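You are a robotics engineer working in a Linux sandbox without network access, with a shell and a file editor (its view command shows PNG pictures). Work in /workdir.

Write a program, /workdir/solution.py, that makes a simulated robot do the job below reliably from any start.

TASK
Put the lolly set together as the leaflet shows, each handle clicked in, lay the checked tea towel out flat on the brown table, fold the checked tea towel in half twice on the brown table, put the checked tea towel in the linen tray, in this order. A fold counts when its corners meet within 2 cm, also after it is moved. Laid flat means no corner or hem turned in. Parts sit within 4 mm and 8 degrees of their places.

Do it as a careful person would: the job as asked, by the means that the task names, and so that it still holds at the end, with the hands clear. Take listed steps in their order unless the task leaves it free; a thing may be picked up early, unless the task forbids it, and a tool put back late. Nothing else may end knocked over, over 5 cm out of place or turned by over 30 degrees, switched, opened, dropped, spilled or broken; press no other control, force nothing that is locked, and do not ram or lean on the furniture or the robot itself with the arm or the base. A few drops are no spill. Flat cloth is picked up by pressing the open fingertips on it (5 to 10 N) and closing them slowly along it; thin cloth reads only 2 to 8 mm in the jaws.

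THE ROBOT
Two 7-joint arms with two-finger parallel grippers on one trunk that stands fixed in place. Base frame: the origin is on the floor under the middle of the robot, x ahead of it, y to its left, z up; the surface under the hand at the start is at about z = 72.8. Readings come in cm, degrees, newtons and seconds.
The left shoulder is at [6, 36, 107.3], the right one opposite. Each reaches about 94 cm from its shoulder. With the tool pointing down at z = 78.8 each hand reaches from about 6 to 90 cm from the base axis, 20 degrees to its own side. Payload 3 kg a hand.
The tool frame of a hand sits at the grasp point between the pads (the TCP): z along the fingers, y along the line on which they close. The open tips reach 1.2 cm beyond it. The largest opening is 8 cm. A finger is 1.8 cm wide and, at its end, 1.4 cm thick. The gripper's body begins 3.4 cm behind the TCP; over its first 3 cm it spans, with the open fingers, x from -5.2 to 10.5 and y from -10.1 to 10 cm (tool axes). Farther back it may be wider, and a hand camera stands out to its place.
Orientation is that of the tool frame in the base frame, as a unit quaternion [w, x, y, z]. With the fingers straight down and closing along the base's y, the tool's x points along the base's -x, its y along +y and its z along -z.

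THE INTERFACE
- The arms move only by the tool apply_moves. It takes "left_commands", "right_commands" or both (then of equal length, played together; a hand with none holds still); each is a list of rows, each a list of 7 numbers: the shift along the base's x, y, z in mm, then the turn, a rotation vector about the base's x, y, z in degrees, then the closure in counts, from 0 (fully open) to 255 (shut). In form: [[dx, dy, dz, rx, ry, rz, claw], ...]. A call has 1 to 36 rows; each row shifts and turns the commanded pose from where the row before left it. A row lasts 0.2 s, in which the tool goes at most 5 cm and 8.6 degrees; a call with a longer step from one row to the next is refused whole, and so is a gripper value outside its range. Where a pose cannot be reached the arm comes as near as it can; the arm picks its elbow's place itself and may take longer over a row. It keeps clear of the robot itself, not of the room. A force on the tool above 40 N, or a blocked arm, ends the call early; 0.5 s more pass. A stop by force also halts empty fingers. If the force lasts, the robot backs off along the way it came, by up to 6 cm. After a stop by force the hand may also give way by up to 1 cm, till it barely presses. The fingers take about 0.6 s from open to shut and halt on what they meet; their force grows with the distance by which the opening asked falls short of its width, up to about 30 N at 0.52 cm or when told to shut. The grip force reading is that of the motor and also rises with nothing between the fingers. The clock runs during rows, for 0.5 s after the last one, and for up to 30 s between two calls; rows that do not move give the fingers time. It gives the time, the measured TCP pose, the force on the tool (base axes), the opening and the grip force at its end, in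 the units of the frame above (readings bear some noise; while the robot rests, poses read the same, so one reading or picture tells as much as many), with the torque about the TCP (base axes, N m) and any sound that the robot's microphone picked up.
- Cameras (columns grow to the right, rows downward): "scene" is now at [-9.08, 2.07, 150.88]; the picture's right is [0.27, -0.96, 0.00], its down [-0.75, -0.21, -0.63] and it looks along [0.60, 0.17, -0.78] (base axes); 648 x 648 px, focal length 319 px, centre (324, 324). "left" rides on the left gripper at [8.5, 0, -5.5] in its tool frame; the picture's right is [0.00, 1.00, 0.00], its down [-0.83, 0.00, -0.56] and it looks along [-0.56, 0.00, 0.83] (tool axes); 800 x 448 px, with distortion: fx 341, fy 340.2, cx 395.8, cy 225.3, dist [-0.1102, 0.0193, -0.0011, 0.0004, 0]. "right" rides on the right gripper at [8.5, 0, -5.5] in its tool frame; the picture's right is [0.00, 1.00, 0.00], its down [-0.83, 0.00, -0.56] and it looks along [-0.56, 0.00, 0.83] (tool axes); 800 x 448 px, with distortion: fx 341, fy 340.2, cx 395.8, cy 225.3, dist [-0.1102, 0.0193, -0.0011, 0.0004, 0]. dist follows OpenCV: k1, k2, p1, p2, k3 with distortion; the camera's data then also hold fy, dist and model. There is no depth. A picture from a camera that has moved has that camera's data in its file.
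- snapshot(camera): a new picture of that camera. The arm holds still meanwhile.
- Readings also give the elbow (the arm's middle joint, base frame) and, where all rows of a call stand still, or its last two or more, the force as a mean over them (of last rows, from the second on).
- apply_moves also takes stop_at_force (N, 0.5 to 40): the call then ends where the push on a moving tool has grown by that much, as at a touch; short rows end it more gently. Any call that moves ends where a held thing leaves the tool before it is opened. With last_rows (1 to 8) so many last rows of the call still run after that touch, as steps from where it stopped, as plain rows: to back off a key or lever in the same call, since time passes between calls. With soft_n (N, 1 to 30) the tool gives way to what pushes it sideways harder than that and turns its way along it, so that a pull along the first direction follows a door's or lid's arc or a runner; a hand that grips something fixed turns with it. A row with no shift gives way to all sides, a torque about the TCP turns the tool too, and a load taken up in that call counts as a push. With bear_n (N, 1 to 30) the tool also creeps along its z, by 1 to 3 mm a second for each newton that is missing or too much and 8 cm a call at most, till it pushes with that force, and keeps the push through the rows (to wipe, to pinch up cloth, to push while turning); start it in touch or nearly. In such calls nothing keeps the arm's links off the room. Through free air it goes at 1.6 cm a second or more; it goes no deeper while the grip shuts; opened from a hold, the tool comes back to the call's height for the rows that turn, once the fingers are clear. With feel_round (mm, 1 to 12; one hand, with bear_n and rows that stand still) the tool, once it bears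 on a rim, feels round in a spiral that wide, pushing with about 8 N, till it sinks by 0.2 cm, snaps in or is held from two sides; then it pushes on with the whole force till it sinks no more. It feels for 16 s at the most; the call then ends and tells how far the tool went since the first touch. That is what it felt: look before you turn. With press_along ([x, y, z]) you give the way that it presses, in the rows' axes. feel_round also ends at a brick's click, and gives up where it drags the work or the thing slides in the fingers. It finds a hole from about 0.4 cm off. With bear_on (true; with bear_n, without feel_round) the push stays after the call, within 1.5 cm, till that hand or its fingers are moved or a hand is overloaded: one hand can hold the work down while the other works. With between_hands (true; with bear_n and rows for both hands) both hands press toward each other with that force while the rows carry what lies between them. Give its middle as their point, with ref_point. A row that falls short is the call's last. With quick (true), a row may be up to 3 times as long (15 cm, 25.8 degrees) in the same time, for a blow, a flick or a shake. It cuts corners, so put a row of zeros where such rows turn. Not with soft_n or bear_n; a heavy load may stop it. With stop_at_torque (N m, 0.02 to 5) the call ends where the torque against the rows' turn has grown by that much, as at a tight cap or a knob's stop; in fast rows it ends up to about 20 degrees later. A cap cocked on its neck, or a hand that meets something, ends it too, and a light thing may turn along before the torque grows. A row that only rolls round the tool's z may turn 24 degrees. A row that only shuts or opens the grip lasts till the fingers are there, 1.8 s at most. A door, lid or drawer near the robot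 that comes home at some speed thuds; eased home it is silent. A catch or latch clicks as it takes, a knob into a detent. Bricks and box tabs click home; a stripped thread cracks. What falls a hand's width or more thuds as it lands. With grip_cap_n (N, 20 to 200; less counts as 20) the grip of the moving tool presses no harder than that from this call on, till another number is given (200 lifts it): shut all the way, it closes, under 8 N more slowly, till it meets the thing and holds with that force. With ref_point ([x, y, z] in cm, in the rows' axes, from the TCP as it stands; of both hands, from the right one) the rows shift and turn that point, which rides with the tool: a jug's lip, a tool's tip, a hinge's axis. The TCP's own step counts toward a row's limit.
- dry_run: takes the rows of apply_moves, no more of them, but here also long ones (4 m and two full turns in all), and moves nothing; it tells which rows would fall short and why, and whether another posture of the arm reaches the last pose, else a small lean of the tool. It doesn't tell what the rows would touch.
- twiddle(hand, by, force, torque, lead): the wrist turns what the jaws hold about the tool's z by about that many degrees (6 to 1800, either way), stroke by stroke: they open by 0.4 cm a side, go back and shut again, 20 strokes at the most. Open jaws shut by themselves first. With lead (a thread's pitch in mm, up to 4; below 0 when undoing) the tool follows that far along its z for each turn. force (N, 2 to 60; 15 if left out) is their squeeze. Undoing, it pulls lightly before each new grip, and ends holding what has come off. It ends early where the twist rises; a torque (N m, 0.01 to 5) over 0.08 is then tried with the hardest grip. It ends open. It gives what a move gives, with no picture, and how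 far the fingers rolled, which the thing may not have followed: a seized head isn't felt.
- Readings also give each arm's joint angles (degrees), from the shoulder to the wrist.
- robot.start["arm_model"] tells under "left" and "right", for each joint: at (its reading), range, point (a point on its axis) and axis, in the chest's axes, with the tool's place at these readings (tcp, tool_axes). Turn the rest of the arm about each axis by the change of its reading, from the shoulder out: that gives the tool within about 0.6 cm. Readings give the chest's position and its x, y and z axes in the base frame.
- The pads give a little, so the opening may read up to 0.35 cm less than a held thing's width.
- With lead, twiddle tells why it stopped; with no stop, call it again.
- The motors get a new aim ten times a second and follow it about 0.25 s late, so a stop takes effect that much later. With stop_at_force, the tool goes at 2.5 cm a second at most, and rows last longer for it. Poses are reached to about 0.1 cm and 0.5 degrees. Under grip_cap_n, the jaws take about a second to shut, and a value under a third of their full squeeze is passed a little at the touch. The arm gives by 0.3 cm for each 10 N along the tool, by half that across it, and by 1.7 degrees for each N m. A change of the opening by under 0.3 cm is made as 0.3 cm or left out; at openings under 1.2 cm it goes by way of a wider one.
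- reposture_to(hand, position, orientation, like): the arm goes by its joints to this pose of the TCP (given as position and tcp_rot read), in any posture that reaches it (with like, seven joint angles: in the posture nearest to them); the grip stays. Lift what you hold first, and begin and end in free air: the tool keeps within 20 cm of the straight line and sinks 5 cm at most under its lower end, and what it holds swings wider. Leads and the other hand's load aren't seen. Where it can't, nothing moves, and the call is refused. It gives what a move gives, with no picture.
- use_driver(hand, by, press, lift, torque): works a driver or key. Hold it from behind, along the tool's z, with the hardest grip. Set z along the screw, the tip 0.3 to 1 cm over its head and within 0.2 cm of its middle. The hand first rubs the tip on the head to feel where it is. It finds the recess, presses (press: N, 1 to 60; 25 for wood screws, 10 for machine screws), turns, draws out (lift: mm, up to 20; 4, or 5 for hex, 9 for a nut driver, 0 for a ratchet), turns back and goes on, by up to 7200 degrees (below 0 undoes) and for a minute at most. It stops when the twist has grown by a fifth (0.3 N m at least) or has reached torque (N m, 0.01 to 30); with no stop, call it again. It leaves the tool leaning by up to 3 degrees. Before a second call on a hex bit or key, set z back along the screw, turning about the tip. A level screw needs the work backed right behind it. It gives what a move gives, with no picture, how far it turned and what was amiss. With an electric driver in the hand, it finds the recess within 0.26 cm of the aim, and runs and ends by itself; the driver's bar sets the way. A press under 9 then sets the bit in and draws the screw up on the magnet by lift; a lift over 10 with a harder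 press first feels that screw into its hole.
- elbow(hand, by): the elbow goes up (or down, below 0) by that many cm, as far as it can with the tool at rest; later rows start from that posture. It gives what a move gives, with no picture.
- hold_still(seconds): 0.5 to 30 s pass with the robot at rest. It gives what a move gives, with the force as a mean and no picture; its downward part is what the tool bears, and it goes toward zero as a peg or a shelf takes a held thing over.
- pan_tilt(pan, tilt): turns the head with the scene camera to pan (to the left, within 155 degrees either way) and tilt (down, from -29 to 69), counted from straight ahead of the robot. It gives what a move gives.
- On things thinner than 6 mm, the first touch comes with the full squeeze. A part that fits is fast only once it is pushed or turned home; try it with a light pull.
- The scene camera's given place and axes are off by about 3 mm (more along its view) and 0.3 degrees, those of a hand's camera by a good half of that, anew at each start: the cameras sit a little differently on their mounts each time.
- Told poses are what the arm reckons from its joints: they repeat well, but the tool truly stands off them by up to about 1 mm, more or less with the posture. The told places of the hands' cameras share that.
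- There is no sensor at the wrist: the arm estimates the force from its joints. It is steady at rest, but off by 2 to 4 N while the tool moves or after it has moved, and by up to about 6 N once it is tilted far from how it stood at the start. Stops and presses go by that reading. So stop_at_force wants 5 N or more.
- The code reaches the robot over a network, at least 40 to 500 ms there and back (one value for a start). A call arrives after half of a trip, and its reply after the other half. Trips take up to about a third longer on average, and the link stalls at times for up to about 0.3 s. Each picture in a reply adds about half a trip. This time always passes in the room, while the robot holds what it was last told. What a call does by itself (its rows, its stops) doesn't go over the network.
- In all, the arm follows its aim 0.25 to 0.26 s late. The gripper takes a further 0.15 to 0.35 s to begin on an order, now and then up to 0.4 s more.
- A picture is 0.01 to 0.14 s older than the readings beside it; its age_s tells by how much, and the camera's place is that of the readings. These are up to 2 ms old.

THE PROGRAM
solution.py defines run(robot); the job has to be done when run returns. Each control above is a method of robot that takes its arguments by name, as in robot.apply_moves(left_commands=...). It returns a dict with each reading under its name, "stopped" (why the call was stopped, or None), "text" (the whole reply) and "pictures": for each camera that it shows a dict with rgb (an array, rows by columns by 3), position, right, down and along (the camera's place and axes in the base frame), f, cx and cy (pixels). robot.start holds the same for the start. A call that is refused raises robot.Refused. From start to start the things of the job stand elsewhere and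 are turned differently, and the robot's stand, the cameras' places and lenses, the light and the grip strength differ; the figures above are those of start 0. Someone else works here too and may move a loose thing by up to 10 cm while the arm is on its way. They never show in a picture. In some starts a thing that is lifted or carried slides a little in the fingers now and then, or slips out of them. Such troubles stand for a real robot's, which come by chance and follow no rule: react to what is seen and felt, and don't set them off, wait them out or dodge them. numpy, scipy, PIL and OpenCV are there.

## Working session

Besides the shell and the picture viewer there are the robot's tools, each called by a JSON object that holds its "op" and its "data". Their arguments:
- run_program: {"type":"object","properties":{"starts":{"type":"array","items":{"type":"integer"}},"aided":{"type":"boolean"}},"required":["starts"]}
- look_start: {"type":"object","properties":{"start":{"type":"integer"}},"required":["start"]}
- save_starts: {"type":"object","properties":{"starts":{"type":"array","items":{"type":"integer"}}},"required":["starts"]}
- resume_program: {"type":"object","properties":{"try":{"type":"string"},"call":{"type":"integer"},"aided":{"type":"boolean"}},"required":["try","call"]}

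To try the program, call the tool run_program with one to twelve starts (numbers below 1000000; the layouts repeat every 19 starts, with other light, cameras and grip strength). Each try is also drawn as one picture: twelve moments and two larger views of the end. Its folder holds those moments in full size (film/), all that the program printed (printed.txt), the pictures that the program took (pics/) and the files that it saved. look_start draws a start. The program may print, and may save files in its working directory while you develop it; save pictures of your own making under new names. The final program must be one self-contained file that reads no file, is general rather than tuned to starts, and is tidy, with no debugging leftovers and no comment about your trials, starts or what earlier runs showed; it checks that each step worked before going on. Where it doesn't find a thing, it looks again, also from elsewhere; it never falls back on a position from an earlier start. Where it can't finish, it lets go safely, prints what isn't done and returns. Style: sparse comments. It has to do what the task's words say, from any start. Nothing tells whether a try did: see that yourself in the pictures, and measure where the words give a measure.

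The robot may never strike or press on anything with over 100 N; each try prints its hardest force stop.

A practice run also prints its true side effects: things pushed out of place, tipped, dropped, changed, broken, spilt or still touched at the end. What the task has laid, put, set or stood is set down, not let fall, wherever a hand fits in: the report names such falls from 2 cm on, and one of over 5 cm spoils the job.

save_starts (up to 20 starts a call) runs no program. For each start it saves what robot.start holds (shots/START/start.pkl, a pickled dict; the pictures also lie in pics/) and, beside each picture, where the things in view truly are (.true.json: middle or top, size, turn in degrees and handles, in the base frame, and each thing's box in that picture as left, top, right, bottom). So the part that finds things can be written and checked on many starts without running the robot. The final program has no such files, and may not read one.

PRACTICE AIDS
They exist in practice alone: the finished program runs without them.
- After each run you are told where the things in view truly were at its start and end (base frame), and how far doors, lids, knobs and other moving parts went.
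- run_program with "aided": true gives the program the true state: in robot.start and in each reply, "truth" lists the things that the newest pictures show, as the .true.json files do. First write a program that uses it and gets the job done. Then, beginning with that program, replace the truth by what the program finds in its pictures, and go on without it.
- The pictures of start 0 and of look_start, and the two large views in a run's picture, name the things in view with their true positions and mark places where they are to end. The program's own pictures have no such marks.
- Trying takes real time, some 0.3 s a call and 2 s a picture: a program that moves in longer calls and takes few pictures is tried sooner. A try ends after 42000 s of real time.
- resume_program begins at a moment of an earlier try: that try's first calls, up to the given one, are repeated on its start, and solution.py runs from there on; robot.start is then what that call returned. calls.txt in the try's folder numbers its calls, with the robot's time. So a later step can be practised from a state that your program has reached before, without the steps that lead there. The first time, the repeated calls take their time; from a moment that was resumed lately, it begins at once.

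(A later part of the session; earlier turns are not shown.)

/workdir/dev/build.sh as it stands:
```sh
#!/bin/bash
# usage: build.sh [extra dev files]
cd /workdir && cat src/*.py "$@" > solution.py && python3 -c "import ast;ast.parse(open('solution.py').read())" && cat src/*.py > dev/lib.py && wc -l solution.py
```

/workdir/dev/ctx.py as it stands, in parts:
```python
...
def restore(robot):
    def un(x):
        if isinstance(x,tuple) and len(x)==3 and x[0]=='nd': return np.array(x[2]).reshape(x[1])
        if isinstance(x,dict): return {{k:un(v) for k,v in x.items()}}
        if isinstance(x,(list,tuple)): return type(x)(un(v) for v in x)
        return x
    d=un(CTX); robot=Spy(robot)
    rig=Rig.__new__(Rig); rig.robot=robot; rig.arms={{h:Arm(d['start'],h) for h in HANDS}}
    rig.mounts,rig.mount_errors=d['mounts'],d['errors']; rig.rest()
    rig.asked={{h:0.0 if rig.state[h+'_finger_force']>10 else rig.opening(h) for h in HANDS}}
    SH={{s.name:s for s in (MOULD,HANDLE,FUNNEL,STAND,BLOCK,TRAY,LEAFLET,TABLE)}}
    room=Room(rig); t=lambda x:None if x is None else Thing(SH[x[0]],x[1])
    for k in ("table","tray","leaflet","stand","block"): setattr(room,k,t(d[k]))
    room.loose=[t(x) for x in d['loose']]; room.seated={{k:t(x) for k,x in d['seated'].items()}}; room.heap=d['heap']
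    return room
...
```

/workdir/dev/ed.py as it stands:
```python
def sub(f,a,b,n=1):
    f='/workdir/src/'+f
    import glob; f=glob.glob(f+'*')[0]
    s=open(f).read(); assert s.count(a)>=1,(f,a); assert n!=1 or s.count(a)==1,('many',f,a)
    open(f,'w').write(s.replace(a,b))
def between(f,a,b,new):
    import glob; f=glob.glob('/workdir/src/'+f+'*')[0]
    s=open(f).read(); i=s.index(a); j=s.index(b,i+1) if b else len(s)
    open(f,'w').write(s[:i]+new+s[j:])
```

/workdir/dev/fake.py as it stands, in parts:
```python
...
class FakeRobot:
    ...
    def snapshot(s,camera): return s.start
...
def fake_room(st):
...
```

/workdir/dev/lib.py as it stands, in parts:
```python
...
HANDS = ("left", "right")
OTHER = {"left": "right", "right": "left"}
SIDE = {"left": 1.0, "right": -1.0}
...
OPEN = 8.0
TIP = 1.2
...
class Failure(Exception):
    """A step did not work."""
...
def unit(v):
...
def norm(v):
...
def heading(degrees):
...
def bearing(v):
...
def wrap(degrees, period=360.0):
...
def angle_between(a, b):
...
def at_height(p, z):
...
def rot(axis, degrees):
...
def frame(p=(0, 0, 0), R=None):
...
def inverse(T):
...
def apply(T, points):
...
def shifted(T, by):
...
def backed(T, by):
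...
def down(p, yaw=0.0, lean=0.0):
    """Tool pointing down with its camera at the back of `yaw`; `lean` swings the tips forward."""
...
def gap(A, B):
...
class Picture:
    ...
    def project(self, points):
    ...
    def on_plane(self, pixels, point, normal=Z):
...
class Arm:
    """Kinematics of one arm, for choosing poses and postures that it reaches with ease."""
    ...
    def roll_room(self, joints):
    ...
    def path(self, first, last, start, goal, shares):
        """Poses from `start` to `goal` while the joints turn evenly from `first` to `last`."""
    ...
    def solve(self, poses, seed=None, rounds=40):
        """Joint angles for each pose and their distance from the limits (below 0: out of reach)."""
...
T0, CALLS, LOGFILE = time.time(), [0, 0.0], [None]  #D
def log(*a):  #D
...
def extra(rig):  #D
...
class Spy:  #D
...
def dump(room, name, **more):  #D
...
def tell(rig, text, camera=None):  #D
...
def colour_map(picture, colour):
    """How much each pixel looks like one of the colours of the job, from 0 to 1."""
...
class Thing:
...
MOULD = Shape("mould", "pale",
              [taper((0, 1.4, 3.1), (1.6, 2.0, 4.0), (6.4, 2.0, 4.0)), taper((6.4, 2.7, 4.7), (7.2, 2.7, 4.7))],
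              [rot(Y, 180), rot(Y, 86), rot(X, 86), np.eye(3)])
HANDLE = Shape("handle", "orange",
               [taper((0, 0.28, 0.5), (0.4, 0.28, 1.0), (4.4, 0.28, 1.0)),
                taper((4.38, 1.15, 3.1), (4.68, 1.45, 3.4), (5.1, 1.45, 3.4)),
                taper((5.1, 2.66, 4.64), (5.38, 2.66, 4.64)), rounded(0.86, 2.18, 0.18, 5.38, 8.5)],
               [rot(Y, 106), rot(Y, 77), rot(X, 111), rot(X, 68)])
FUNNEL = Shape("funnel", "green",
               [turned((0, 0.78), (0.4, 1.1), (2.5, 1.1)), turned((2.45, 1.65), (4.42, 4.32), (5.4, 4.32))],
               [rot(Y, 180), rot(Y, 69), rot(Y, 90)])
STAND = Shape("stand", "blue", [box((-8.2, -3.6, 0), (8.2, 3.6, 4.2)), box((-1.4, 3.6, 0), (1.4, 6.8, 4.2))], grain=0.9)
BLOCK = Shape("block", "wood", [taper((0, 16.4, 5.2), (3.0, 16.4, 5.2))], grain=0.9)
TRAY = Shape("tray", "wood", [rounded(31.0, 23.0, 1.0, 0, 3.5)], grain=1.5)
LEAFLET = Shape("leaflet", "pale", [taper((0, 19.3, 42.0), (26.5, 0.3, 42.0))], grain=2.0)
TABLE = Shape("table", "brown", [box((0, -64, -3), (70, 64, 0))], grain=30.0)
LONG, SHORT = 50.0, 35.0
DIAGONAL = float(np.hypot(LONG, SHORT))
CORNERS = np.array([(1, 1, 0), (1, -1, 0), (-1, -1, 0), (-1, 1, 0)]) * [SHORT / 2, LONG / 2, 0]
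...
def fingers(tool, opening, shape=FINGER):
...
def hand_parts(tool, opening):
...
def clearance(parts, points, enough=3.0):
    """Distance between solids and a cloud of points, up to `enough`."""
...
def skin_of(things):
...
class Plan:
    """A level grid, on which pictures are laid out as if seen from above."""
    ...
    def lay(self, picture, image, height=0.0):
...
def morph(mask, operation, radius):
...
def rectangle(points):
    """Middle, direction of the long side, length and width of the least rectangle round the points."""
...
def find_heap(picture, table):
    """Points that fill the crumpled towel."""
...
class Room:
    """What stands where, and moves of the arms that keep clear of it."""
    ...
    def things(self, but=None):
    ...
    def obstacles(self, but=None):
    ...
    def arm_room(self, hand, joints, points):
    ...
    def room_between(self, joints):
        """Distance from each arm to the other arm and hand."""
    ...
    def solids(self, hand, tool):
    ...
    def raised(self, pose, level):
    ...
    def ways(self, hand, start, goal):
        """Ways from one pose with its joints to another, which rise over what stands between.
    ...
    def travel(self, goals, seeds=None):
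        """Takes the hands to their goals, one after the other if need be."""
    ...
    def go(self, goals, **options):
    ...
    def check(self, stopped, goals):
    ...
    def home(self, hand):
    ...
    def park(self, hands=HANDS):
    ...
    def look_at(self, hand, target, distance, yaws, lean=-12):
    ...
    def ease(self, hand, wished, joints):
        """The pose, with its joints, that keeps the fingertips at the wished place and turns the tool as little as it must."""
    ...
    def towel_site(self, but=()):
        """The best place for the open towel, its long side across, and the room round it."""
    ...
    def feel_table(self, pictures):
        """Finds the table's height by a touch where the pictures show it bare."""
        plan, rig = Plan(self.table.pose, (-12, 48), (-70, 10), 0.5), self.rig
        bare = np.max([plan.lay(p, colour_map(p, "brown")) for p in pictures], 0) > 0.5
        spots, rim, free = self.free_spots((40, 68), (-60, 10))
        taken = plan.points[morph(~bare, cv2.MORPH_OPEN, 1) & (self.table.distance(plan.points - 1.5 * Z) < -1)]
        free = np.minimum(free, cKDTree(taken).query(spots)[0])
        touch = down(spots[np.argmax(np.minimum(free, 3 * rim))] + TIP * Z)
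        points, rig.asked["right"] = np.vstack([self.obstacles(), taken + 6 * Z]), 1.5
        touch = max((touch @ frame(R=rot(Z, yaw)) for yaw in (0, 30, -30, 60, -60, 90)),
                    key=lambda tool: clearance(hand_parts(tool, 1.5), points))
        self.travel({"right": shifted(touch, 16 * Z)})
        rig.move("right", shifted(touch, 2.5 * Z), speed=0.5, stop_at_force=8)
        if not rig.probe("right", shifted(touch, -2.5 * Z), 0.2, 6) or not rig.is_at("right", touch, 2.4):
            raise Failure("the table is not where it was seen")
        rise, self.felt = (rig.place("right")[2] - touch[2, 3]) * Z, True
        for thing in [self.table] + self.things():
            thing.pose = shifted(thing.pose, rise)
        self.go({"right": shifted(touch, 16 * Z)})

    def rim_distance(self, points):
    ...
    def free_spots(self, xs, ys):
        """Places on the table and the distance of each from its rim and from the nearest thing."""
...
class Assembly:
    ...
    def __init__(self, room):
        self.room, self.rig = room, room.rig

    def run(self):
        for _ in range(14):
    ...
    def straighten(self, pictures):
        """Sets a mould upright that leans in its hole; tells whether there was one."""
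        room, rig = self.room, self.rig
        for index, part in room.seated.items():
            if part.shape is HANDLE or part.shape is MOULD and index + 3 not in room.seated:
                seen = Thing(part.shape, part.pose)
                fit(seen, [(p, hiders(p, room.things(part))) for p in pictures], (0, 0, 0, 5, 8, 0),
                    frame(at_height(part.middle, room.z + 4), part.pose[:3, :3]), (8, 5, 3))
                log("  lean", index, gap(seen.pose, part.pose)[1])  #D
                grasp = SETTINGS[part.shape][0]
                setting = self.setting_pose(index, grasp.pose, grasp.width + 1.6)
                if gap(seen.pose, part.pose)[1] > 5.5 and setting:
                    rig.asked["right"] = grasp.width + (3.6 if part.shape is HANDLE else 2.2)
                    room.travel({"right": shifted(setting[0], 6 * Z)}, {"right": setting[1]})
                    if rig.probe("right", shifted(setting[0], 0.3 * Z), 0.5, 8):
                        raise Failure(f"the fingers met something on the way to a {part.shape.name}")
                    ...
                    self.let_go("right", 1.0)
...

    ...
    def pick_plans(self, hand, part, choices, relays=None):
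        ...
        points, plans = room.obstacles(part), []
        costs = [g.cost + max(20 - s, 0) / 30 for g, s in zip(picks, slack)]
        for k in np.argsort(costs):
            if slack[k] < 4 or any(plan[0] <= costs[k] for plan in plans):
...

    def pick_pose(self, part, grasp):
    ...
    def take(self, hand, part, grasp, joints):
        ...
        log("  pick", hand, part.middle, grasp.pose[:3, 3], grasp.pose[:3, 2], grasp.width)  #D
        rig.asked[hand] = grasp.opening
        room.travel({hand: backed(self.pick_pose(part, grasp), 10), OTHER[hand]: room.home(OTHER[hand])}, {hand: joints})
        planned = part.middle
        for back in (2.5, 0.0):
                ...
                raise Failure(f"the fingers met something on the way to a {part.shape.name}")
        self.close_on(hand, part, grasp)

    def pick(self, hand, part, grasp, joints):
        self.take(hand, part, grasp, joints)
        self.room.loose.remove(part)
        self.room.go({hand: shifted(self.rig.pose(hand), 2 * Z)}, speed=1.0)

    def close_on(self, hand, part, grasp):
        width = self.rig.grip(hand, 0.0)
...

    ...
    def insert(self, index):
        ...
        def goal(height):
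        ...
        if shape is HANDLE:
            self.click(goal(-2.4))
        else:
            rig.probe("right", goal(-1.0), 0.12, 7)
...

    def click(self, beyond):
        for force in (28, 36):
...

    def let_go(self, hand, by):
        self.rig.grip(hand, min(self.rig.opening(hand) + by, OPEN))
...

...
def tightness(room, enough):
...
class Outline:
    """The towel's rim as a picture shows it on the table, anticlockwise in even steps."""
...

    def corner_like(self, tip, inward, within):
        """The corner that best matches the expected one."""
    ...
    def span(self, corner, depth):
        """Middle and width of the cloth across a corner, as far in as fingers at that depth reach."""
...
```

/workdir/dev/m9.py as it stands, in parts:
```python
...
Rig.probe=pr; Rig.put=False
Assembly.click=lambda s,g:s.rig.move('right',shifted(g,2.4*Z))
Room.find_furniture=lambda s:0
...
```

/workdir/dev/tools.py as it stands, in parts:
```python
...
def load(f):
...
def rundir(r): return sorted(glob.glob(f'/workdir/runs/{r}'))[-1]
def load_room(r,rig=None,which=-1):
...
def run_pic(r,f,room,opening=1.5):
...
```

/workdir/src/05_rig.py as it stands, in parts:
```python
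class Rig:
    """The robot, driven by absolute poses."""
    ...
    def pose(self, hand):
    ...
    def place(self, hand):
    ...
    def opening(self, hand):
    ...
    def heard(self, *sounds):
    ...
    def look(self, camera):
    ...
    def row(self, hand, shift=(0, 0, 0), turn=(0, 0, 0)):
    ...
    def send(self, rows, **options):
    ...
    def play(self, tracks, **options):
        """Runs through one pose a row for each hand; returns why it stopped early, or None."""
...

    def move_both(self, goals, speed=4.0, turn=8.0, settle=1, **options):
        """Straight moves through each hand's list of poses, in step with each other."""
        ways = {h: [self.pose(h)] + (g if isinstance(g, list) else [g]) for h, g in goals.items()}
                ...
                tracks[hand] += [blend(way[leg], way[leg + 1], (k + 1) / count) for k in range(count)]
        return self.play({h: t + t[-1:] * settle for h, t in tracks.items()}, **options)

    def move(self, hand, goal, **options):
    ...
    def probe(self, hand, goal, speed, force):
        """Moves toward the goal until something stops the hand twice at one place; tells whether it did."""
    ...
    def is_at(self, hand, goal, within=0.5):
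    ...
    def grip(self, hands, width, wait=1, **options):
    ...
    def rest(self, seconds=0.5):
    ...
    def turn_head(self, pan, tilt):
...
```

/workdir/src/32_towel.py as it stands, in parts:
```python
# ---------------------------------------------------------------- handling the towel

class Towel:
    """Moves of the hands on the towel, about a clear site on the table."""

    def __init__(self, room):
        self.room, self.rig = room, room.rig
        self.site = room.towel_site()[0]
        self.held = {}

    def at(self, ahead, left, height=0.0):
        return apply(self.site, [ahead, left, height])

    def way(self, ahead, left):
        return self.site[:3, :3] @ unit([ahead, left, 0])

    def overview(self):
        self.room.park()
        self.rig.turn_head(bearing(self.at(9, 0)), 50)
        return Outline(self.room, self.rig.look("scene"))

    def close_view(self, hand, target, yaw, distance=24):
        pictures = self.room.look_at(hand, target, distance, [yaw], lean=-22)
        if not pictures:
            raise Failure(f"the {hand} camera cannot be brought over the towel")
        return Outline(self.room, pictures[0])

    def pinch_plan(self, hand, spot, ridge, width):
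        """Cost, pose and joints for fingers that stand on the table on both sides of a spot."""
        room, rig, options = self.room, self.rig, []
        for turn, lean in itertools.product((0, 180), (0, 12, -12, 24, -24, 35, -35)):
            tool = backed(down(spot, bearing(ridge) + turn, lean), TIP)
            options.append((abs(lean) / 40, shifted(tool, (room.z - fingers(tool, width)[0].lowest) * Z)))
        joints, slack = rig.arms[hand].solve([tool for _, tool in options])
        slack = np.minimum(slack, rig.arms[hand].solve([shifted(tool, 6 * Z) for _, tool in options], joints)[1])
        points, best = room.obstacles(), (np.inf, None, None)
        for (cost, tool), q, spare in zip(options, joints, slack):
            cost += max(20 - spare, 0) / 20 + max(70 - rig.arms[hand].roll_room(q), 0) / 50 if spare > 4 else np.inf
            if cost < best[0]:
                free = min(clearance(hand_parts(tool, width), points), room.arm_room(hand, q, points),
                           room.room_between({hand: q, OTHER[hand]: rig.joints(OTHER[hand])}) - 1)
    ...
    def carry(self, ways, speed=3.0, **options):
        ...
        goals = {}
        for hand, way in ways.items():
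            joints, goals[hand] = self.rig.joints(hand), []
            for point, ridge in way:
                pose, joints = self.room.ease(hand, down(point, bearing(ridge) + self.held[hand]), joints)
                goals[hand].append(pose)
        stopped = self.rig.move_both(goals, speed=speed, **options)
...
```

View /workdir/dev/a.png

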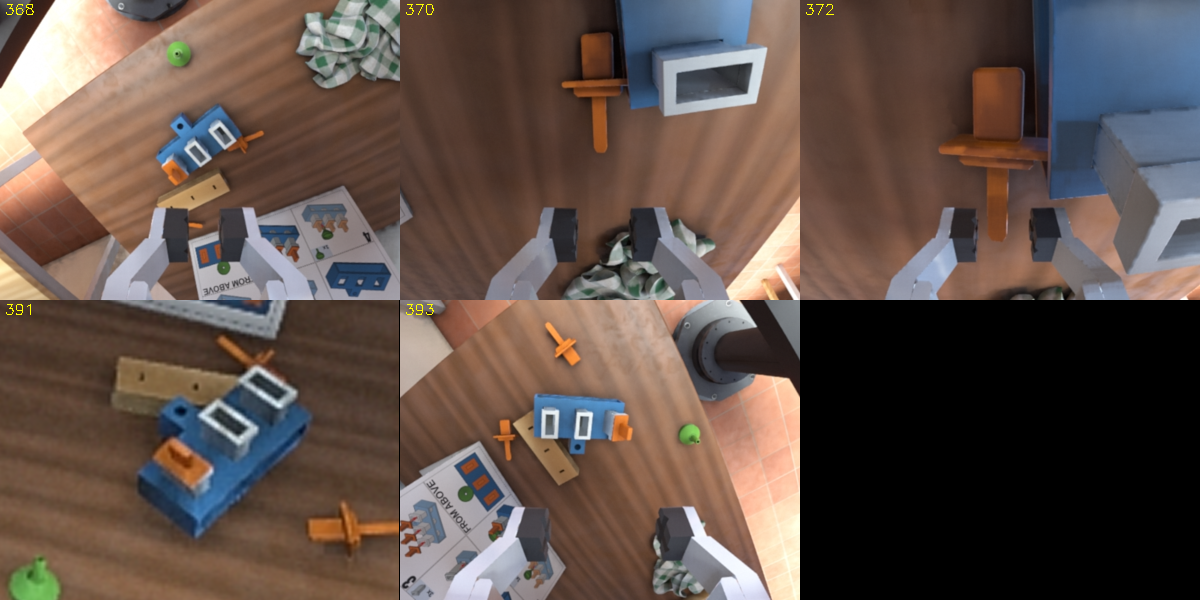

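```bash
cd /workdir/runs; cat 029_start*/log.txt 030_start*/log.txt | grep -A1 "   in \[" | grep -B1 -E "snap|click" | grep -E " in |home" | sed 's/^[^]]*]//' | paste - - | awk '{$1=$1};1' | cut -c1-110 | head -40; cd ../dev; cat > v.py <<'EOF'
from fake import *
lib.LOGFILE[0]=sys.stdout
for st in (0,3):
    r=f'030_start{st}'; room=fake_room(st); 
    if st==0: room.d=load_room(r,which=0).d
    fs=sorted(glob.glob(rundir(r)+'/pics/*.png'),key=lambda f:int(os.path.basename(f).split('_')[0]))[10:13]
    room.loose=[]; room.stand=room.block=None
    room.travel=lambda g:print(g['right'][:3,3])
    try: room.feel_table([run_pic(r,f,room) for f in fs])
    except Failure as e: print(e)
EOF
python3 v.py
```

```text
in [0.02 0.05 0.38] [-0.9 -0.3 2.8] False home [ 0.11 0.05 -0.02] [-1.3 -2.4 4.3] heard: snap
in [ 0.02 -0.05 0.44] [-0.1 -1. 1.5] False home [ 0.15 0.01 -0.01] [-0.8 -1.4 3.9] heard: snap
in [-0.01 -0.03 0.42] [-1.1 -0.8 1.1] False home [ 0.1 0.04 -0.04] [-0.4 -1.3 4. ] heard: snap
in [ 0.01 -0.01 0.42] [ 0.4 -1.3 1.2] False home [ 0.08 0.02 -0.06] [-0.6 2.7 3.7] heard: snap
in [0.13 0.04 0.38] [-0.6 0.3 2.1] False home [ 0.12 0.09 -0.22] [-0.2 0.2 4.8] heard: snap
in [0.03 0.03 0.34] [-1.1 0.2 0.9] False home [ 0.1 0.06 -0. ] [-0.1 -0.2 3.1] heard: snap
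in [-0.06 -0.08 0.41] [ 0. 0.9 -0.3] False home [ 0.06 -0.05 -0.03] [-0.7 1.2 2.2] heard: snap
in [0.01 0.01 0.33] [ 1.7 0.3 -0.7] False home [ 0.14 0.03 -0.01] [ 0.3 -0.5 2.8] heard: snap
in [-0.06 0.04 0.44] [ 0. -0.6 0.5] False home [ 0.02 -0.01 -0.03] [ 0.3 -0.6 2.8] heard: snap
in [0.04 0.04 0.76] [-0.2 -1.4 4.2] False in [-0.09 0.12 0.39] [ 0.8 -1.8 -1.9] False
home [ 0.27 -0.05 0.07] [-2. -1.2 2.5] heard: snap in [ 0.05 -0.01 0.46] [-1.2 -2. -1.9] False
home [ 0.24 -0.13 0.06] [-0.8 -0.5 0.1] heard: snap in [0.06 0.11 0.74] [-0.1 -0.1 4.4] False
in [-0.04 -0.04 0.43] [ 1.2 -1.1 -1.2] False home [ 0.15 -0.13 0.07] [-0.2 -0.8 3.1] heard: snap
in [ 0.03 -0.06 0.41] [-0.6 -0.3 0.3] False home [ 0.12 0.03 -0.05] [-0.2 -0.8 2.9] heard: snap
in [ 0.05 -0.12 0.33] [-1.7 -0.2 1. ] False home [0.06 0.01 0.08] [-4.1 0.2 5.3] heard: snap
in [-0.03 -0.04 0.36] [-2.9 -1.6 -0.4] False home [ 0.01 -0.07 0.06] [-2.2 0.5 2.2] heard: snap
in [ 0.09 -0.07 0.76] [-0.1 0.2 7. ] False in [0.02 0.01 0.42] [ 1.6 -2.5 1.6] False
home [0.03 0.01 0.06] [-2. -0.6 4.1] heard: snap in [-0.02 0.02 0.33] [ 0.2 -0.6 1.9] False
home [-0. -0.05 0.04] [ 0.2 -1.6 5.6] heard: snap in [-0.02 -0.01 0.4 ] [ 0.5 -2. -0.2] False
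home [-0.03 -0.1 0.06] [0. 0. 4.7] heard: snap in [0.06 0.05 0.37] [0.1 0.7 1.7] False
home [ 0.1 0.08 -0.14] [0.4 0.7 3.9] heard: snap in [0.03 0.01 0.38] [ 0.1 -0.4 0.8] False
home [ 0.12 0.04 -0.12] [-0.4 0. 3.5] heard: snap in [ 0.01 -0.01 0.39] [-0.6 1.4 1.3] False
home [ 0.27 -0.05 -0.09] [-1.3 0.4 3. ] heard: snap in [-0.04 -0.08 0.38] [-1. -2. 1.6] False
home [ 0.06 -0.07 0.02] [-2.1 -2.8 4.7] heard: snap in [0.03 0.04 0.35] [-1.5 -2.4 1.5] False
home [ 0.12 -0.04 -0. ] [-1.4 -4. 4.6] heard: snap in [ 0.02 -0.06 0.38] [-1.1 -2. 2.9] False
home [ 0.11 -0.07 0.02] [-1.4 -2.9 3.6] heard: snap in [-0.02 -0.01 0.41] [-0.8 -0.3 -0.7] False
home [ 0.04 0.06 -0.19] [-1.3 0.2 2.9] heard: snap in [ 0.11 -0.04 0.4 ] [-0.5 0.8 -0.2] False
home [ 0.07 0.01 -0.17] [-3.4 0.9 3.8] heard: snap in [0.04 0.06 0.36] [-1.7 0.4 -0.6] False
home [ 0.06 0.07 -0.17] [-0.2 0.8 3.4] heard: snap in [-0.08 -0.03 0.31] [ 1.9 0.5 -0.4] False
home [ 0.07 0. -0.28] [0. 0.2 1.3] heard: snap in [ 0.03 -0.01 0.38] [ 1.1 -1.2 0.4] False
home [ 0.13 0.03 -0.1 ] [ 0.8 -1.1 1.9] heard: snap in [ 0.05 -0.09 0.36] [ 0.6 -0.1 0.6] False
home [ 0.08 -0.03 -0.11] [-0.6 -0.4 4. ] heard: snap in [-0.06 0.03 0.37] [0.5 0.1 1.9] False
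home [ 0.15 0.07 -0.05] [-0.1 -0.4 4.1] heard: snap
[ 60.   -36.    89.87]
the table is not where it was seen
[42.   -4.   89.48]
the table is not where it was seen
```

```bash
cd /workdir/dev; cat > e.py <<'EOF'
from ed import *
between('18','''        plan, rig = Plan(self.table.pose, (-12, 48)''','''        self.travel({"right": shifted(touch, 16 * Z)})''','''        plan, rig = Plan(self.table.pose, (0, 48), (-63, 10), 0.5), self.rig
        bare = np.max([plan.lay(p, colour_map(p, "brown")) for p in pictures], 0) > 0.5
        bare &= np.max([plan.lay(p, colour_map(p, c)) for p in pictures for c in ("orange", "green", "blue")], 0) < 0.5
        taken = plan.points[morph(~bare, cv2.MORPH_OPEN, 1)]
        spots, rim, free = self.free_spots((40, 68), (-60, 10))
        free = np.min([free, cKDTree(taken).query(spots)[0], 3 * rim], 0)
        tools = [down(spots[k] + TIP * Z, yaw) for k in np.argsort(-free)[:12] for yaw in (0, 30, -30, 60, -60, 90)]
        points, rig.asked["right"] = np.vstack([self.obstacles(), taken + 6 * Z]), 1.5
        touch = max((tool for tool, slack in zip(tools, rig.arms["right"].solve([shifted(t, 16 * Z) for t in tools])[1])
                     if slack > 8), key=lambda tool: clearance(hand_parts(tool, 1.5), points), default=tools[0])
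''')
sub('22','''        self.room, self.rig = room, room.rig
''','''        self.room, self.rig = room, room.rig
        self.misses = []
''')
sub('22','''        costs = [g.cost + max(20 - s, 0) / 30 for g, s in zip(picks, slack)]
''','''        costs = [g.cost + max(20 - s, 0) / 30 + 0.4 * sum(np.less(gap(tool, miss), (1.5, 20)).all() for miss in self.misses)
                 for g, s, tool in zip(picks, slack, tools)]
''')
sub('22','''        rig.asked[hand] = grasp.opening
        room.travel({hand: backed(self.pick_pose''','''        rig.asked[hand] = grasp.opening
        self.misses.append(self.pick_pose(part, grasp))
        room.travel({hand: backed(self.pick_pose''')
sub('22','''        self.close_on(hand, part, grasp)

    def pick''','''        self.close_on(hand, part, grasp)
        self.misses.pop()

    def pick''')
between('22','''        self.take(hand, part, grasp, joints)
        self.room.loose''','''    def close_on''','''        room, rig = self.room, self.rig
        self.take(hand, part, grasp, joints)
        room.loose.remove(part)
        if clearance([room.stand], part.skin) < 0.5:
            # The stand's sides are open, and a part may reach under its top.
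            points = skin_of(room.solids(hand, rig.pose(hand)))
            away = max((2.5 * heading(a) for a in range(0, 360, 20)), key=lambda by: clearance(room.things(), points + by))
            room.go({hand: shifted(rig.pose(hand), away + 0.1 * Z)}, speed=0.6)
        room.go({hand: shifted(rig.pose(hand), 2 * Z)}, speed=1.0)

''')
sub('22','''            self.click(goal(-2.4))
''','''            self.click(goal(0))
''')
between('22','''    def click''','''    def let_go''','''    def click(self, home):
        rig = self.rig
        for force in (28, 34):
            if rig.place("right")[2] > home[2, 3] + 0.6:
                rig.send({"right": [rig.row("right")] * 2}, bear_n=force - 4, feel_round=4, press_along=[0, 0, -1])
                log("  felt plug", rig.place("right") - home[:3, 3], extra(rig))  #D
            if not rig.heard("snap", "click"):
                rig.move("right", shifted(home, -2.4 * Z), speed=0.12, stop_at_force=force)
            if rig.heard("snap", "click"):
                return
        raise Failure("a handle did not click in")

''')
sub('22','''                rig.move("right", shifted(home, -2.4 * Z), speed''','''                rig.move("right", shifted(rig.pose("right"), -2.8 * Z), speed''')
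EOF
python3 e.py; sed -i "s/s.rig.move('right',shifted(g,2.4\*Z))/s.rig.move('right',g)/" m9.py; sed -i "s/room.heap=d\['heap'\]$/room.heap=d['heap']; room.felt=True/" ctx.py; ./build.sh; python3 v.py; grep -n felt ctx.py | cut -c1-50
```

```text
2058 solution.py
[42.    8.   89.87]
the table is not where it was seen
[42.   -4.   89.48]
the table is not where it was seen
29:    room.loose=[t(x) for x in d['loose']]; room
```

```bash
cd /workdir/dev; cat > e.py <<'EOF'
from ed import *
sub('18','3 * rim], 0)','2 * rim], 0)')
sub('05','''    def move_both(self, goals, speed=4.0, turn=8.0, settle=1, **options):
        """Straight moves through each hand's list of poses, in step with each other."""''','''    def move_both(self, goals, speed=4.0, turn=8.0, settle=1, smooth=1, **options):
        """Straight moves through each hand's list of poses, in step with each other, averaged over `smooth` rows."""''')
sub('05','''        return self.play({h: t + t[-1:] * settle for h, t in tracks.items()}, **options)
''','''        for hand, way in ways.items():
            track = np.array(way[:1] * (smooth - 1) + tracks[hand] + way[-1:] * (settle + smooth - 1))
            tracks[hand] = [frame(track[k - smooth:k, :3, 3].mean(0), track[k - 1, :3, :3]) for k in range(smooth, len(track) + 1)]
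        return self.play(tracks, **options)
''')
sub('30','''    def corner_like''','''    def sheet(self):
        """Frame and size of the least rectangle round the towel, and how far the rim stays behind it at the most."""
        middle, turn, length, width = rectangle(self.points)
        pose = frame(middle, rot(Z, wrap(turn - 90, 180)))
        corners = apply(pose, np.sign(CORNERS) * [width / 2, length / 2, 0])
        sides = np.linspace(corners, np.roll(corners, -1, 0), 40, axis=1)
        return pose, length, width, cKDTree(self.points).query(sides)[0]

    def corner_like''')
open('/workdir/src/32_towel.py','w').write('''# ---------------------------------------------------------------- handling the towel

class Towel:
    """Moves of the hands on the towel, about a clear site on the table."""

    def __init__(self, room):
        self.room, self.rig = room, room.rig
        self.site = room.towel_site()[0]
        self.held = {}

    def at(self, ahead, left, height=0.0):
        return apply(self.site, [ahead, left, height])

    def way(self, ahead, left):
        return self.site[:3, :3] @ unit([ahead, left, 0])

    def overview(self):
        self.room.park()
        self.rig.turn_head(bearing(self.at(9, 0)), 50)
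        picture = self.rig.look("scene")
        self.room.heap = find_heap(picture, self.room.table)
        return Outline(self.room, picture)

    def close_view(self, hand, target, yaw, distance=24):
        pictures = self.room.look_at(hand, target + 0.2 * distance * heading(yaw), distance, [yaw], lean=-18)
        if not pictures:
            raise Failure(f"the {hand} camera cannot be brought over the towel")
        return Outline(self.room, pictures[0])

    def pinch_plan(self, hand, spot, ridge, width):
        """Cost, pose and joints for fingers that stand on the table on both sides of a spot."""
        room, rig, options = self.room, self.rig, []
        for turn, lean in itertools.product((0, 180), (0, 12, -12, 24, -24, 35, -35)):
            tool = backed(down(spot, bearing(ridge) + turn, lean), TIP)
            options.append((abs(lean) / 40, shifted(tool, (room.z - fingers(tool, width)[0].lowest) * Z)))
        joints, slack = rig.arms[hand].solve([tool for _, tool in options])
        slack = np.minimum(slack, rig.arms[hand].solve([shifted(tool, 6 * Z) for _, tool in options], joints)[1])
        points, best = room.obstacles(), (np.inf, None, None)
        for (cost, tool), q, spare in zip(options, joints, slack):
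            cost += max(20 - spare, 0) / 20 + max(80 - rig.arms[hand].roll_room(q), 0) / 50 if spare > 4 else np.inf
            if cost < best[0]:
                free = min(clearance(hand_parts(tool, width), points), room.arm_room(hand, q, points),
                           room.room_between({hand: q, OTHER[hand]: rig.joints(OTHER[hand])}) - 1)
                best = min(best, (cost + tightness(free, 1.0), tool, q), key=lambda plan: plan[0])
        return best

    def pinch(self, hand, spot, ridge, width):
        room, rig = self.room, self.rig
        _, tool, joints = self.pinch_plan(hand, spot, ridge, width)
        if tool is None:
            raise Failure(f"the {hand} hand cannot get at the towel")
        rig.asked[hand] = width
        room.travel({hand: shifted(tool, 5 * Z)}, {hand: joints})
        rig.move(hand, shifted(tool, 0.8 * Z), speed=0.5, settle=0, stop_at_force=7)
        rig.probe(hand, shifted(tool, -0.6 * Z), 0.16, 6)
        touched = rig.place(hand)[2] - tool[2, 3]  #D
        rows = [rig.row(hand)] * 2
        for rig.asked[hand] in np.linspace(width, 0, int(width / 0.5) + 2):
            rows.append(rig.row(hand))
        if rig.send({hand: rows + rows[-1:] * 2}, bear_n=5, press_along=[0, 0, -1]):
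            log("   SPIKE", rig.state["stopped"][:80], len(rows))  #D
            rig.grip(hand, 0.0)
        rig.move(hand, shifted(rig.pose(hand), 0.8 * Z))
        log("pinch", hand, spot, round(width, 1), "touch", round(touched, 2), "lean", round(angle_between(tool[:3, 2], -Z)), rig.opening(hand))  #D
        self.held[hand] = 180.0 * (tool[:3, 0] @ ridge > 0)
        self.check_holds()

    def take_corner(self, hand, tip, inward, within=5.0):
        for depth in (1.6, 2.0, 2.6):
            _, tool, _ = self.pinch_plan(hand, tip + depth * inward, inward, 6.0)
            outline = self.close_view(hand, tip, bearing(inward if tool is None else -tool[:3, 0]), 18 + within)
            corner = outline.corner_like(tip, inward, within)
            tell(self.rig, f"corner {corner.tip} {bearing(corner.inward):.0f} angle {corner.angle:.0f} expected {tip}")  #D
            spot, width = outline.span(corner, depth)
            try:
                self.pinch(hand, spot, corner.inward, min(width + 1.2, OPEN))
                return corner
            except Failure:
                tip, inward = corner.tip, corner.inward
                self.room.go({hand: self.room.raised(self.rig.pose(hand), 7)})
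        raise Failure(f"the {hand} hand gets no hold of the towel")

    def check_holds(self):
        lost = [hand for hand in self.held if self.rig.opening(hand) < 0.06]
        for hand in lost:
            del self.held[hand]
        if lost:
            raise Failure(f"the towel is not in the {lost[0]} hand")

    def poses(self, hand, way):
        """Tool poses for points of the fingertips, each given with the way that the pinched ridge is to point."""
        joints, poses = self.rig.joints(hand), []
        for point, ridge in way:
            pose, joints = self.room.ease(hand, down(point, bearing(ridge) + self.held[hand]), joints)
            poses.append(pose)
        return poses

    def carry(self, ways, speed=3.0, smooth=6, **options):
        goals = {hand: self.poses(hand, way) for hand, way in ways.items()}
        stopped = self.rig.move_both(goals, speed=speed, smooth=smooth, **options)
        self.check_holds()
        if not (stopped and options):
            self.room.check(stopped, {})
            self.room.go({hand: poses[-1] for hand, poses in goals.items() if not self.rig.is_at(hand, poses[-1])})

    def release(self, hands, width=6.0):
        self.rig.grip(hands, width, wait=3)
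        for hand in list(hands):
            self.held.pop(hand, None)
        self.room.go({hand: shifted(backed(self.rig.pose(hand), 2), 4 * Z) for hand in hands}, speed=1.5)


class Spreading(Towel):
    """Lets gravity find the corners, then lays the towel down by one long edge."""

    def spread(self):
        for relays in itertools.count():
            outline = self.overview()
            pose, length, width, dents = outline.sheet()
            tell(self.rig, f"SHEET {outline.area / 1750:.2f} {length:.1f} {width:.1f} corners {dents[:, 0]} hems {dents[:, 4:-4].max(1)} at {apply(inverse(self.site), pose[:3, 3])} {gap(pose, self.site)[1]:.0f}")  #D
            if min(length - LONG, width - SHORT) > -1.5 and dents.max() < 1.8 and outline.area > 0.93 * LONG * SHORT:
                return pose
            if relays == 4:
                raise Failure("the towel does not come to lie flat")
            edge = self.near_edge(outline)
            if edge:
                for hand, corner in zip(HANDS, edge):
                    self.take_corner(hand, corner.tip, corner.inward)
                self.lay_down(-1)
            else:
                self.unfold(outline)

    def near_edge(self, outline):
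        """The left and the right corner of a long edge that lies toward the robot, or None."""
        for left, right in itertools.permutations(outline.corners(118), 2):
            across = left.tip - right.tip
            ahead = unit(np.cross(across, Z))
            if (-6 < norm(across) - LONG < 2 and angle_between(across, self.way(0, 1)) < 35
                    and angle_between(left.inward, ahead - unit(across)) < 25 and angle_between(right.inward, ahead + unit(across)) < 25):
                return left, right
        return None

    def unfold(self, outline):
        hand = self.take_any(outline)
        for _ in range(5):
            length = self.take_lowest(hand)
            hand = OTHER[hand]
            if length > DIAGONAL - 6:
                flaps = self.show_flaps()
                if flaps:
                    hand = min(flaps, key=lambda h: abs(flaps[h].angle - 90) / 20
                               + self.pinch_plan(h, flaps[h].tip, flaps[h].inward, 6.0)[0])
                    self.release([hand])
                    self.take_corner(hand, flaps[hand].tip, flaps[hand].inward)
                    return self.lay_down(1)
        raise Failure("the towel does not come open")

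    def take_any(self, outline):
        plans = [(self.pinch_plan(hand, c.tip + 2 * c.inward, c.inward, OPEN)[0] + abs(c.angle - 80) / 60, hand, c)
                 for c in outline.corners(150) for hand in HANDS]
        _, hand, corner = min(plans, key=lambda plan: plan[0])
        self.take_corner(hand, corner.tip, corner.inward, 7.0)
        return hand

    def take_lowest(self, hand):
        """Hangs the towel from one hand, trails its lowest corner on the table and takes that with the other.

        Returns how long the towel hung down.
        """
        other, side = OTHER[hand], SIDE[hand]
        inward = self.way(0, -side)
        if other in self.held:
            self.carry({h: [(self.at(-3, 16 * SIDE[h], 30 if h == hand else 12), self.way(0, -SIDE[h]))] for h in HANDS})
            self.release([other])
        self.room.park([other])
        feet = [self.at(-3, side * left) for left in range(-12, 12, 2)]
        foot = next((f for f in feet if norm((f - self.rig.arms[hand].shoulder)[:2]) < 76), feet[-1])
        self.carry({hand: [(at_height(self.rig.place(hand), self.room.z + 36), inward), (foot + (DIAGONAL + 3) * Z, inward)]})
        self.rig.rest(1.0)
        length = self.hanging_length(hand)
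        tell(self.rig, f"hang {length:.1f} {self.rig.place(hand)}")  #D
        self.carry({hand: [(foot + (length + 1) * Z, inward), (foot - 10 * inward + (length - 7) * Z, inward),
                           (foot - 36 * inward + max(length - 30, 12) * Z, inward)]}, speed=2.2)
        self.take_corner(other, foot - 3 * inward, -inward, 14.0)
        return length

    def hanging_length(self, hand):
        picture, top = self.rig.look("scene"), self.rig.place(hand)
        try:
            rim = Outline(self.room, picture).points
        except Failure:
            return DIAGONAL / 2
        heights = picture.on_plane(picture.project(rim), top, unit(at_height(top - picture.eye, 0)))[:, 2]
        return float(np.clip(top[2] - TIP - heights.min(), DIAGONAL / 2, DIAGONAL - 1))

    def show_flaps(self):
        """With the towel held by a diagonal, trails the free corners on the table; returns the one nearer to each hand."""
        def both(*stops):
            return {h: [(self.at(ahead, SIDE[h] * half, height), self.way(0, -SIDE[h])) for ahead, half, height in stops]
                    for h in HANDS}

        self.carry(both((0, 18, 28), (12, 22, 36)))
        self.carry(both((12, 27, 34)), stop_at_force=9)
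        self.carry(both((6, 26.5, 28), (-14, 26.5, 9), (-14, 24, 4)), speed=2.0)
        outline, flaps = Outline(self.room, self.rig.look("scene")), {}
        tell(self.rig, "flaps " + " ".join(f"{apply(inverse(self.site), c.tip)[:2]}{c.angle:.0f}" for c in outline.corners()))  #D
        for corner in outline.corners(118):
            ahead, left, _ = apply(inverse(self.site), corner.tip)
            if ahead > 3 and 4 < abs(left) < 17 and corner.angle > 70 and angle_between(corner.inward, self.way(-1, 0)) < 50:
                flaps["left" if left > 0 else "right"] = corner
        return flaps

    def lay_down(self, toward):
        """Lays the towel, held by a long edge, down toward the far (1) or the near (-1) side of the site."""
        def both(*stops):
            return {h: [(self.at(toward * ahead, SIDE[h] * half, height), self.way(-toward, -SIDE[h]))
                        for ahead, half, height in stops] for h in HANDS}

        half = LONG / 2 - 1.6
        self.carry(both((0, half - 3, 26), (-17, half - 2, SHORT + 4)))
        self.carry(both((-18, half, SHORT + 2)), stop_at_force=9)
        self.rig.rest(1.0)
        tell(self.rig, f"sheet {self.rig.force('left')} {self.rig.force('right')}", "scene")  #D
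        self.carry(both((-11, half, SHORT - 4), (11, half, 5), (SHORT / 2 - 1.2, half, 0.6)), speed=2.0, smooth=4)
        self.release(HANDS)


''')
EOF
python3 e.py; ./build.sh
cat > ctx.py <<'EOF'
# usage: ctx.py RUNGLOB...  -> writes /tmp/ctx.py with restore(robot); context chosen by the scene camera's focal length
from tools import *
def plain(x):
    if isinstance(x,np.ndarray): return ('nd',x.shape,np.round(x,6).ravel().tolist())
    if isinstance(x,dict): return {k:plain(v) for k,v in x.items()}
    if isinstance(x,(list,tuple)): return type(x)(plain(v) for v in x)
    if isinstance(x,np.generic): return x.item()
    return x
C={}
for r in sys.argv[1:]:
    fs=glob.glob(rundir(r)+'/pics/*_scene.json'); j=json.load(open(fs[0])); k=json.load(open(glob.glob(rundir(r)+'/pics/*_left.json')[0]))
    C[(j['f'],k['f'],k['cx'])]=plain(load_room(r).d)
print(list(C))
open('/tmp/ctx.py','w').write(f'''
CTX={C!r}
def restore(robot):
    def un(x):
        if isinstance(x,tuple) and len(x)==3 and x[0]=='nd': return np.array(x[2]).reshape(x[1])
        if isinstance(x,dict): return {{k:un(v) for k,v in x.items()}}
        if isinstance(x,(list,tuple)): return type(x)(un(v) for v in x)
        return x
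    robot=Spy(robot); a,b=(robot.snapshot(camera=c)["pictures"][c] for c in ("scene","left"))
    d=un(CTX[min(CTX,key=lambda k:norm(np.subtract(k,(a['f'],b['f'],b['cx']))))])
    rig=Rig.__new__(Rig); rig.robot=robot; rig.arms={{h:Arm(d['start'],h) for h in HANDS}}
    rig.mounts,rig.mount_errors=d['mounts'],d['errors']; rig.rest()
    rig.asked={{h:0.0 if rig.state[h+'_finger_force']>10 else rig.opening(h) for h in HANDS}}
    SH={{s.name:s for s in (MOULD,HANDLE,FUNNEL,STAND,BLOCK,TRAY,LEAFLET,TABLE)}}
    room=Room(rig); t=lambda x:None if x is None else Thing(SH[x[0]],x[1])
    for k in ("table","tray","leaflet","stand","block"): setattr(room,k,t(d[k]))
    room.loose=[t(x) for x in d['loose']]; room.seated={{k:t(x) for k,x in d['seated'].items()}}; room.heap=d['heap']; room.felt=True
    robot.start=d['start']; dump(room,'room0.pkl')
    return room
''')
EOF
python3 ctx.py 030_start{1,5,10,11,12,13,14,15} 029_start{4,8}
cat > xt.py <<'EOF'

def show(rig,tag,hs=HANDS):
    for h in ([hs] if isinstance(hs,str) else hs): log(tag,h,rig.place(h),rig.force(h),rig.opening(h),rig.state[h+'_finger_force'])
    if extra(rig): log('     ',extra(rig))
def run(robot):
    import traceback
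    room=restore(robot)
    try: experiment(room,room.rig)
    except Exception as e: log(traceback.format_exc()); print('EXC',repr(e)[:80])
EOF
cat > x7.py <<'EOF'
def experiment(room,rig):
    S=Spreading(room); log('site',S.site[:3,3],room.towel_site()[1])
    S.spread()
EOF
./build.sh /tmp/ctx.py dev/xt.py dev/x7.py
cat > v.py <<'EOF'
from fake import *
lib.LOGFILE[0]=open('/tmp/x.txt','w')
for st in range(19):
    room=fake_room(st); room.loose=[]; room.stand=None
    S=Spreading(room); out=[]
    for h in HANDS:
        for p,r in ((S.at(16.3,SIDE[h]*23.4,.6),S.way(-1,-SIDE[h])),(S.at(18,SIDE[h]*23.4,37),S.way(1,-SIDE[h])),(S.at(-18,SIDE[h]*23.4,37),S.way(-1,-SIDE[h])),(S.at(12,SIDE[h]*27,34),S.way(0,-SIDE[h]))):
            w=down(p,wrap(bearing(r),180))
            try: t,q=room.ease(h,w,room.rig.arms[h].solve(down([50,30*SIDE[h],90],wrap(bearing(r),180)))[0][0]); out.append('%2.0f/%2.0f'%(norm((p-room.rig.arms[h].shoulder)[:2]),gap(t,w)[1]))
            except Failure: out.append('%2.0f/XX'%norm((p-room.rig.arms[h].shoulder)[:2]))
        out.append('%.1f |'%S.pinch_plan(h,S.at(-16.4,SIDE[h]*23.9),S.way(1,-SIDE[h]),6.2)[0])
    print(st,'%.1f'%room.towel_site()[1],'rim %.1f'%room.rim_distance(apply(S.site,CORNERS)).min(),*out)
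EOF
python3 v.py
```

```text
2104 solution.py
[(313.2, 341.0, 395.8), (283.0, 341.0, 395.8), (308.9, 341.0, 395.8), (298.7, 341.0, 395.8), (249.1, 341.0, 395.8), (331.0, 341.0, 395.8), (246.7, 341.0, 395.8), (322.3, 341.0, 395.8), (287.9, 341.0, 395.8), (335.4, 341.0, 395.8)]
2135 solution.py
0 1.4 rim 1.5 60/ 0 61/ 0 25/ 0 55/ 0 1.0 | 77/28 78/12 45/ 0 72/ 0 0.0 |
1 4.9 rim 4.7 80/12 82/25 46/ 0 76/ 0 0.0 | 75/ 0 76/12 42/ 0 70/ 0 0.0 |
2 3.3 rim 4.5 69/ 0 71/ 0 36/ 0 64/ 0 0.3 | 70/ 0 72/ 0 37/ 0 65/ 0 0.2 |
3 5.5 rim 4.5 64/ 0 66/ 0 31/ 0 59/ 0 0.6 | 77/ 0 79/12 43/ 0 72/ 0 0.0 |
4 2.1 rim 4.7 75/ 0 77/12 41/ 0 70/ 0 0.0 | 66/12 68/ 0 35/ 0 61/ 0 0.3 |
5 5.1 rim 4.5 70/ 0 72/ 0 36/ 0 66/ 0 0.3 | 60/ 0 62/ 0 31/ 0 55/ 0 0.6 |
6 4.6 rim 4.5 60/ 0 61/ 0 25/ 0 56/ 0 1.1 | 79/ 0 80/12 47/ 0 73/ 0 0.0 |
7 5.4 rim 4.5 82/12 84/25 48/ 0 77/12 0.0 | 69/ 0 71/ 0 36/ 0 65/ 0 0.3 |
8 3.8 rim 3.2 70/ 0 72/ 0 37/ 0 65/ 0 0.4 | 66/12 68/ 0 34/ 0 61/ 0 0.4 |
9 4.2 rim 3.5 61/ 0 62/ 0 29/ 0 56/ 0 0.7 | 58/ 0 60/ 0 25/ 0 54/ 0 1.0 |
10 2.9 rim 6.5 66/ 0 68/ 0 32/ 0 62/ 0 0.6 | 94/XX 96/XX 61/ 0 89/40 0.0 |
11 0.6 rim 0.2 57/ 0 59/ 0 23/ 0 53/ 0 1.2 | 73/28 75/ 0 41/ 0 68/ 0 0.0 |
12 4.3 rim 4.5 85/35 87/40 52/ 0 81/12 0.0 | 71/ 0 72/ 0 37/ 0 66/ 0 0.2 |
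13 2.1 rim 2.0 68/ 0 69/ 0 34/ 0 63/ 0 0.4 | 77/12 78/12 44/ 0 72/ 0 0.0 |
14 3.7 rim 4.5 83/28 84/25 49/ 0 78/12 0.0 | 68/ 0 69/ 0 34/ 0 63/ 0 0.4 |
15 3.3 rim 4.0 81/12 83/25 47/ 0 76/ 0 0.0 | 73/12 75/ 0 40/ 0 68/ 0 0.0 |
16 2.4 rim 4.0 80/12 82/25 46/ 0 75/ 0 0.0 | 73/ 0 75/ 0 42/ 0 68/ 0 0.0 |
17 3.3 rim 4.5 66/ 0 68/ 0 32/ 0 62/ 0 0.6 | 80/12 82/25 48/ 0 75/ 0 0.0 |
18 2.9 rim 4.7 82/28 84/25 50/ 0 77/12 1.0 | 70/25 71/ 0 35/ 0 65/ 0 0.3 |
```

{"op": "resume_program", "data": {"try": "runs/030_start13", "call": 295, "aided": true}}

```text
start 13: the program ran to its end; ended at 1239 s after 221 calls; force stops 0; side effects: none; picture: runs/031_start13/film.png
truly, at the start (base frame, cm): lolly stand middle [63.2, -24.7, 75.1], turned -84.0 degrees; filling funnel middle [46.2, -9.8, 75.7], turned -95.0 degrees; lolly mould middle [55.9, -9.8, 76.6], turned -90.0 degrees; lolly mould middle [51.9, -18.6, 76.6], turned -96.0 degrees; lolly mould middle [50.9, -37.4, 76.6], turned -78.0 degrees; lolly handle middle [54.1, 0.1, 74.6], turned 65.0 degrees; lolly handle middle [62.6, -42.0, 74.6], turned 114.0 degrees; lolly handle middle [68.7, -7.9, 74.6], turned 146.0 degrees; checked tea towel middle [65.1, 17.1, 75.1], its own corners [[56.9, 12.7, 73.1], [64.3, 4.2, 74.3], [75.3, 28.1, 73.1], [60.7, 28.8, 73.2]], 25% lying open; brown table top [74.2, 15.3, 73.0], turned -84.0 degrees; tray top [60.6, 60.0, 73.6], turned -95.0 degrees; drying block middle [75.0, -23.3, 74.5], turned -84.0 degrees; lolly set leaflet middle [95.6, -16.6, 86.2], turned -72.0 degrees
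truly, at the end (base frame, cm): lolly stand middle [62.9, -34.7, 75.1], turned -84.0 degrees; filling funnel middle [66.6, -34.2, 77.3], turned -95.0 degrees; lolly mould middle [62.0, -40.4, 77.4], turned -84.0 degrees; lolly mould middle [60.6, -29.2, 77.4], turned -84.0 degrees; lolly mould middle [61.3, -34.8, 77.4], turned -84.0 degrees; lolly handle middle [60.6, -29.2, 80.3], turned 96.0 degrees; lolly handle middle [62.0, -40.4, 80.3], turned 96.0 degrees; lolly handle middle [61.3, -34.8, 80.3], turned 96.0 degrees; checked tea towel middle [65.2, 8.6, 73.5], its own corners [[66.5, -13.8, 73.1], [73.3, -11.2, 74.1], [75.4, 36.7, 73.1], [45.0, 27.0, 73.1]], 73% lying open; brown table top [74.2, 15.3, 73.0], turned -84.0 degrees; tray top [60.6, 60.0, 73.6], turned -95.0 degrees
EXC Failure('the towel does not come to lie flat')
```

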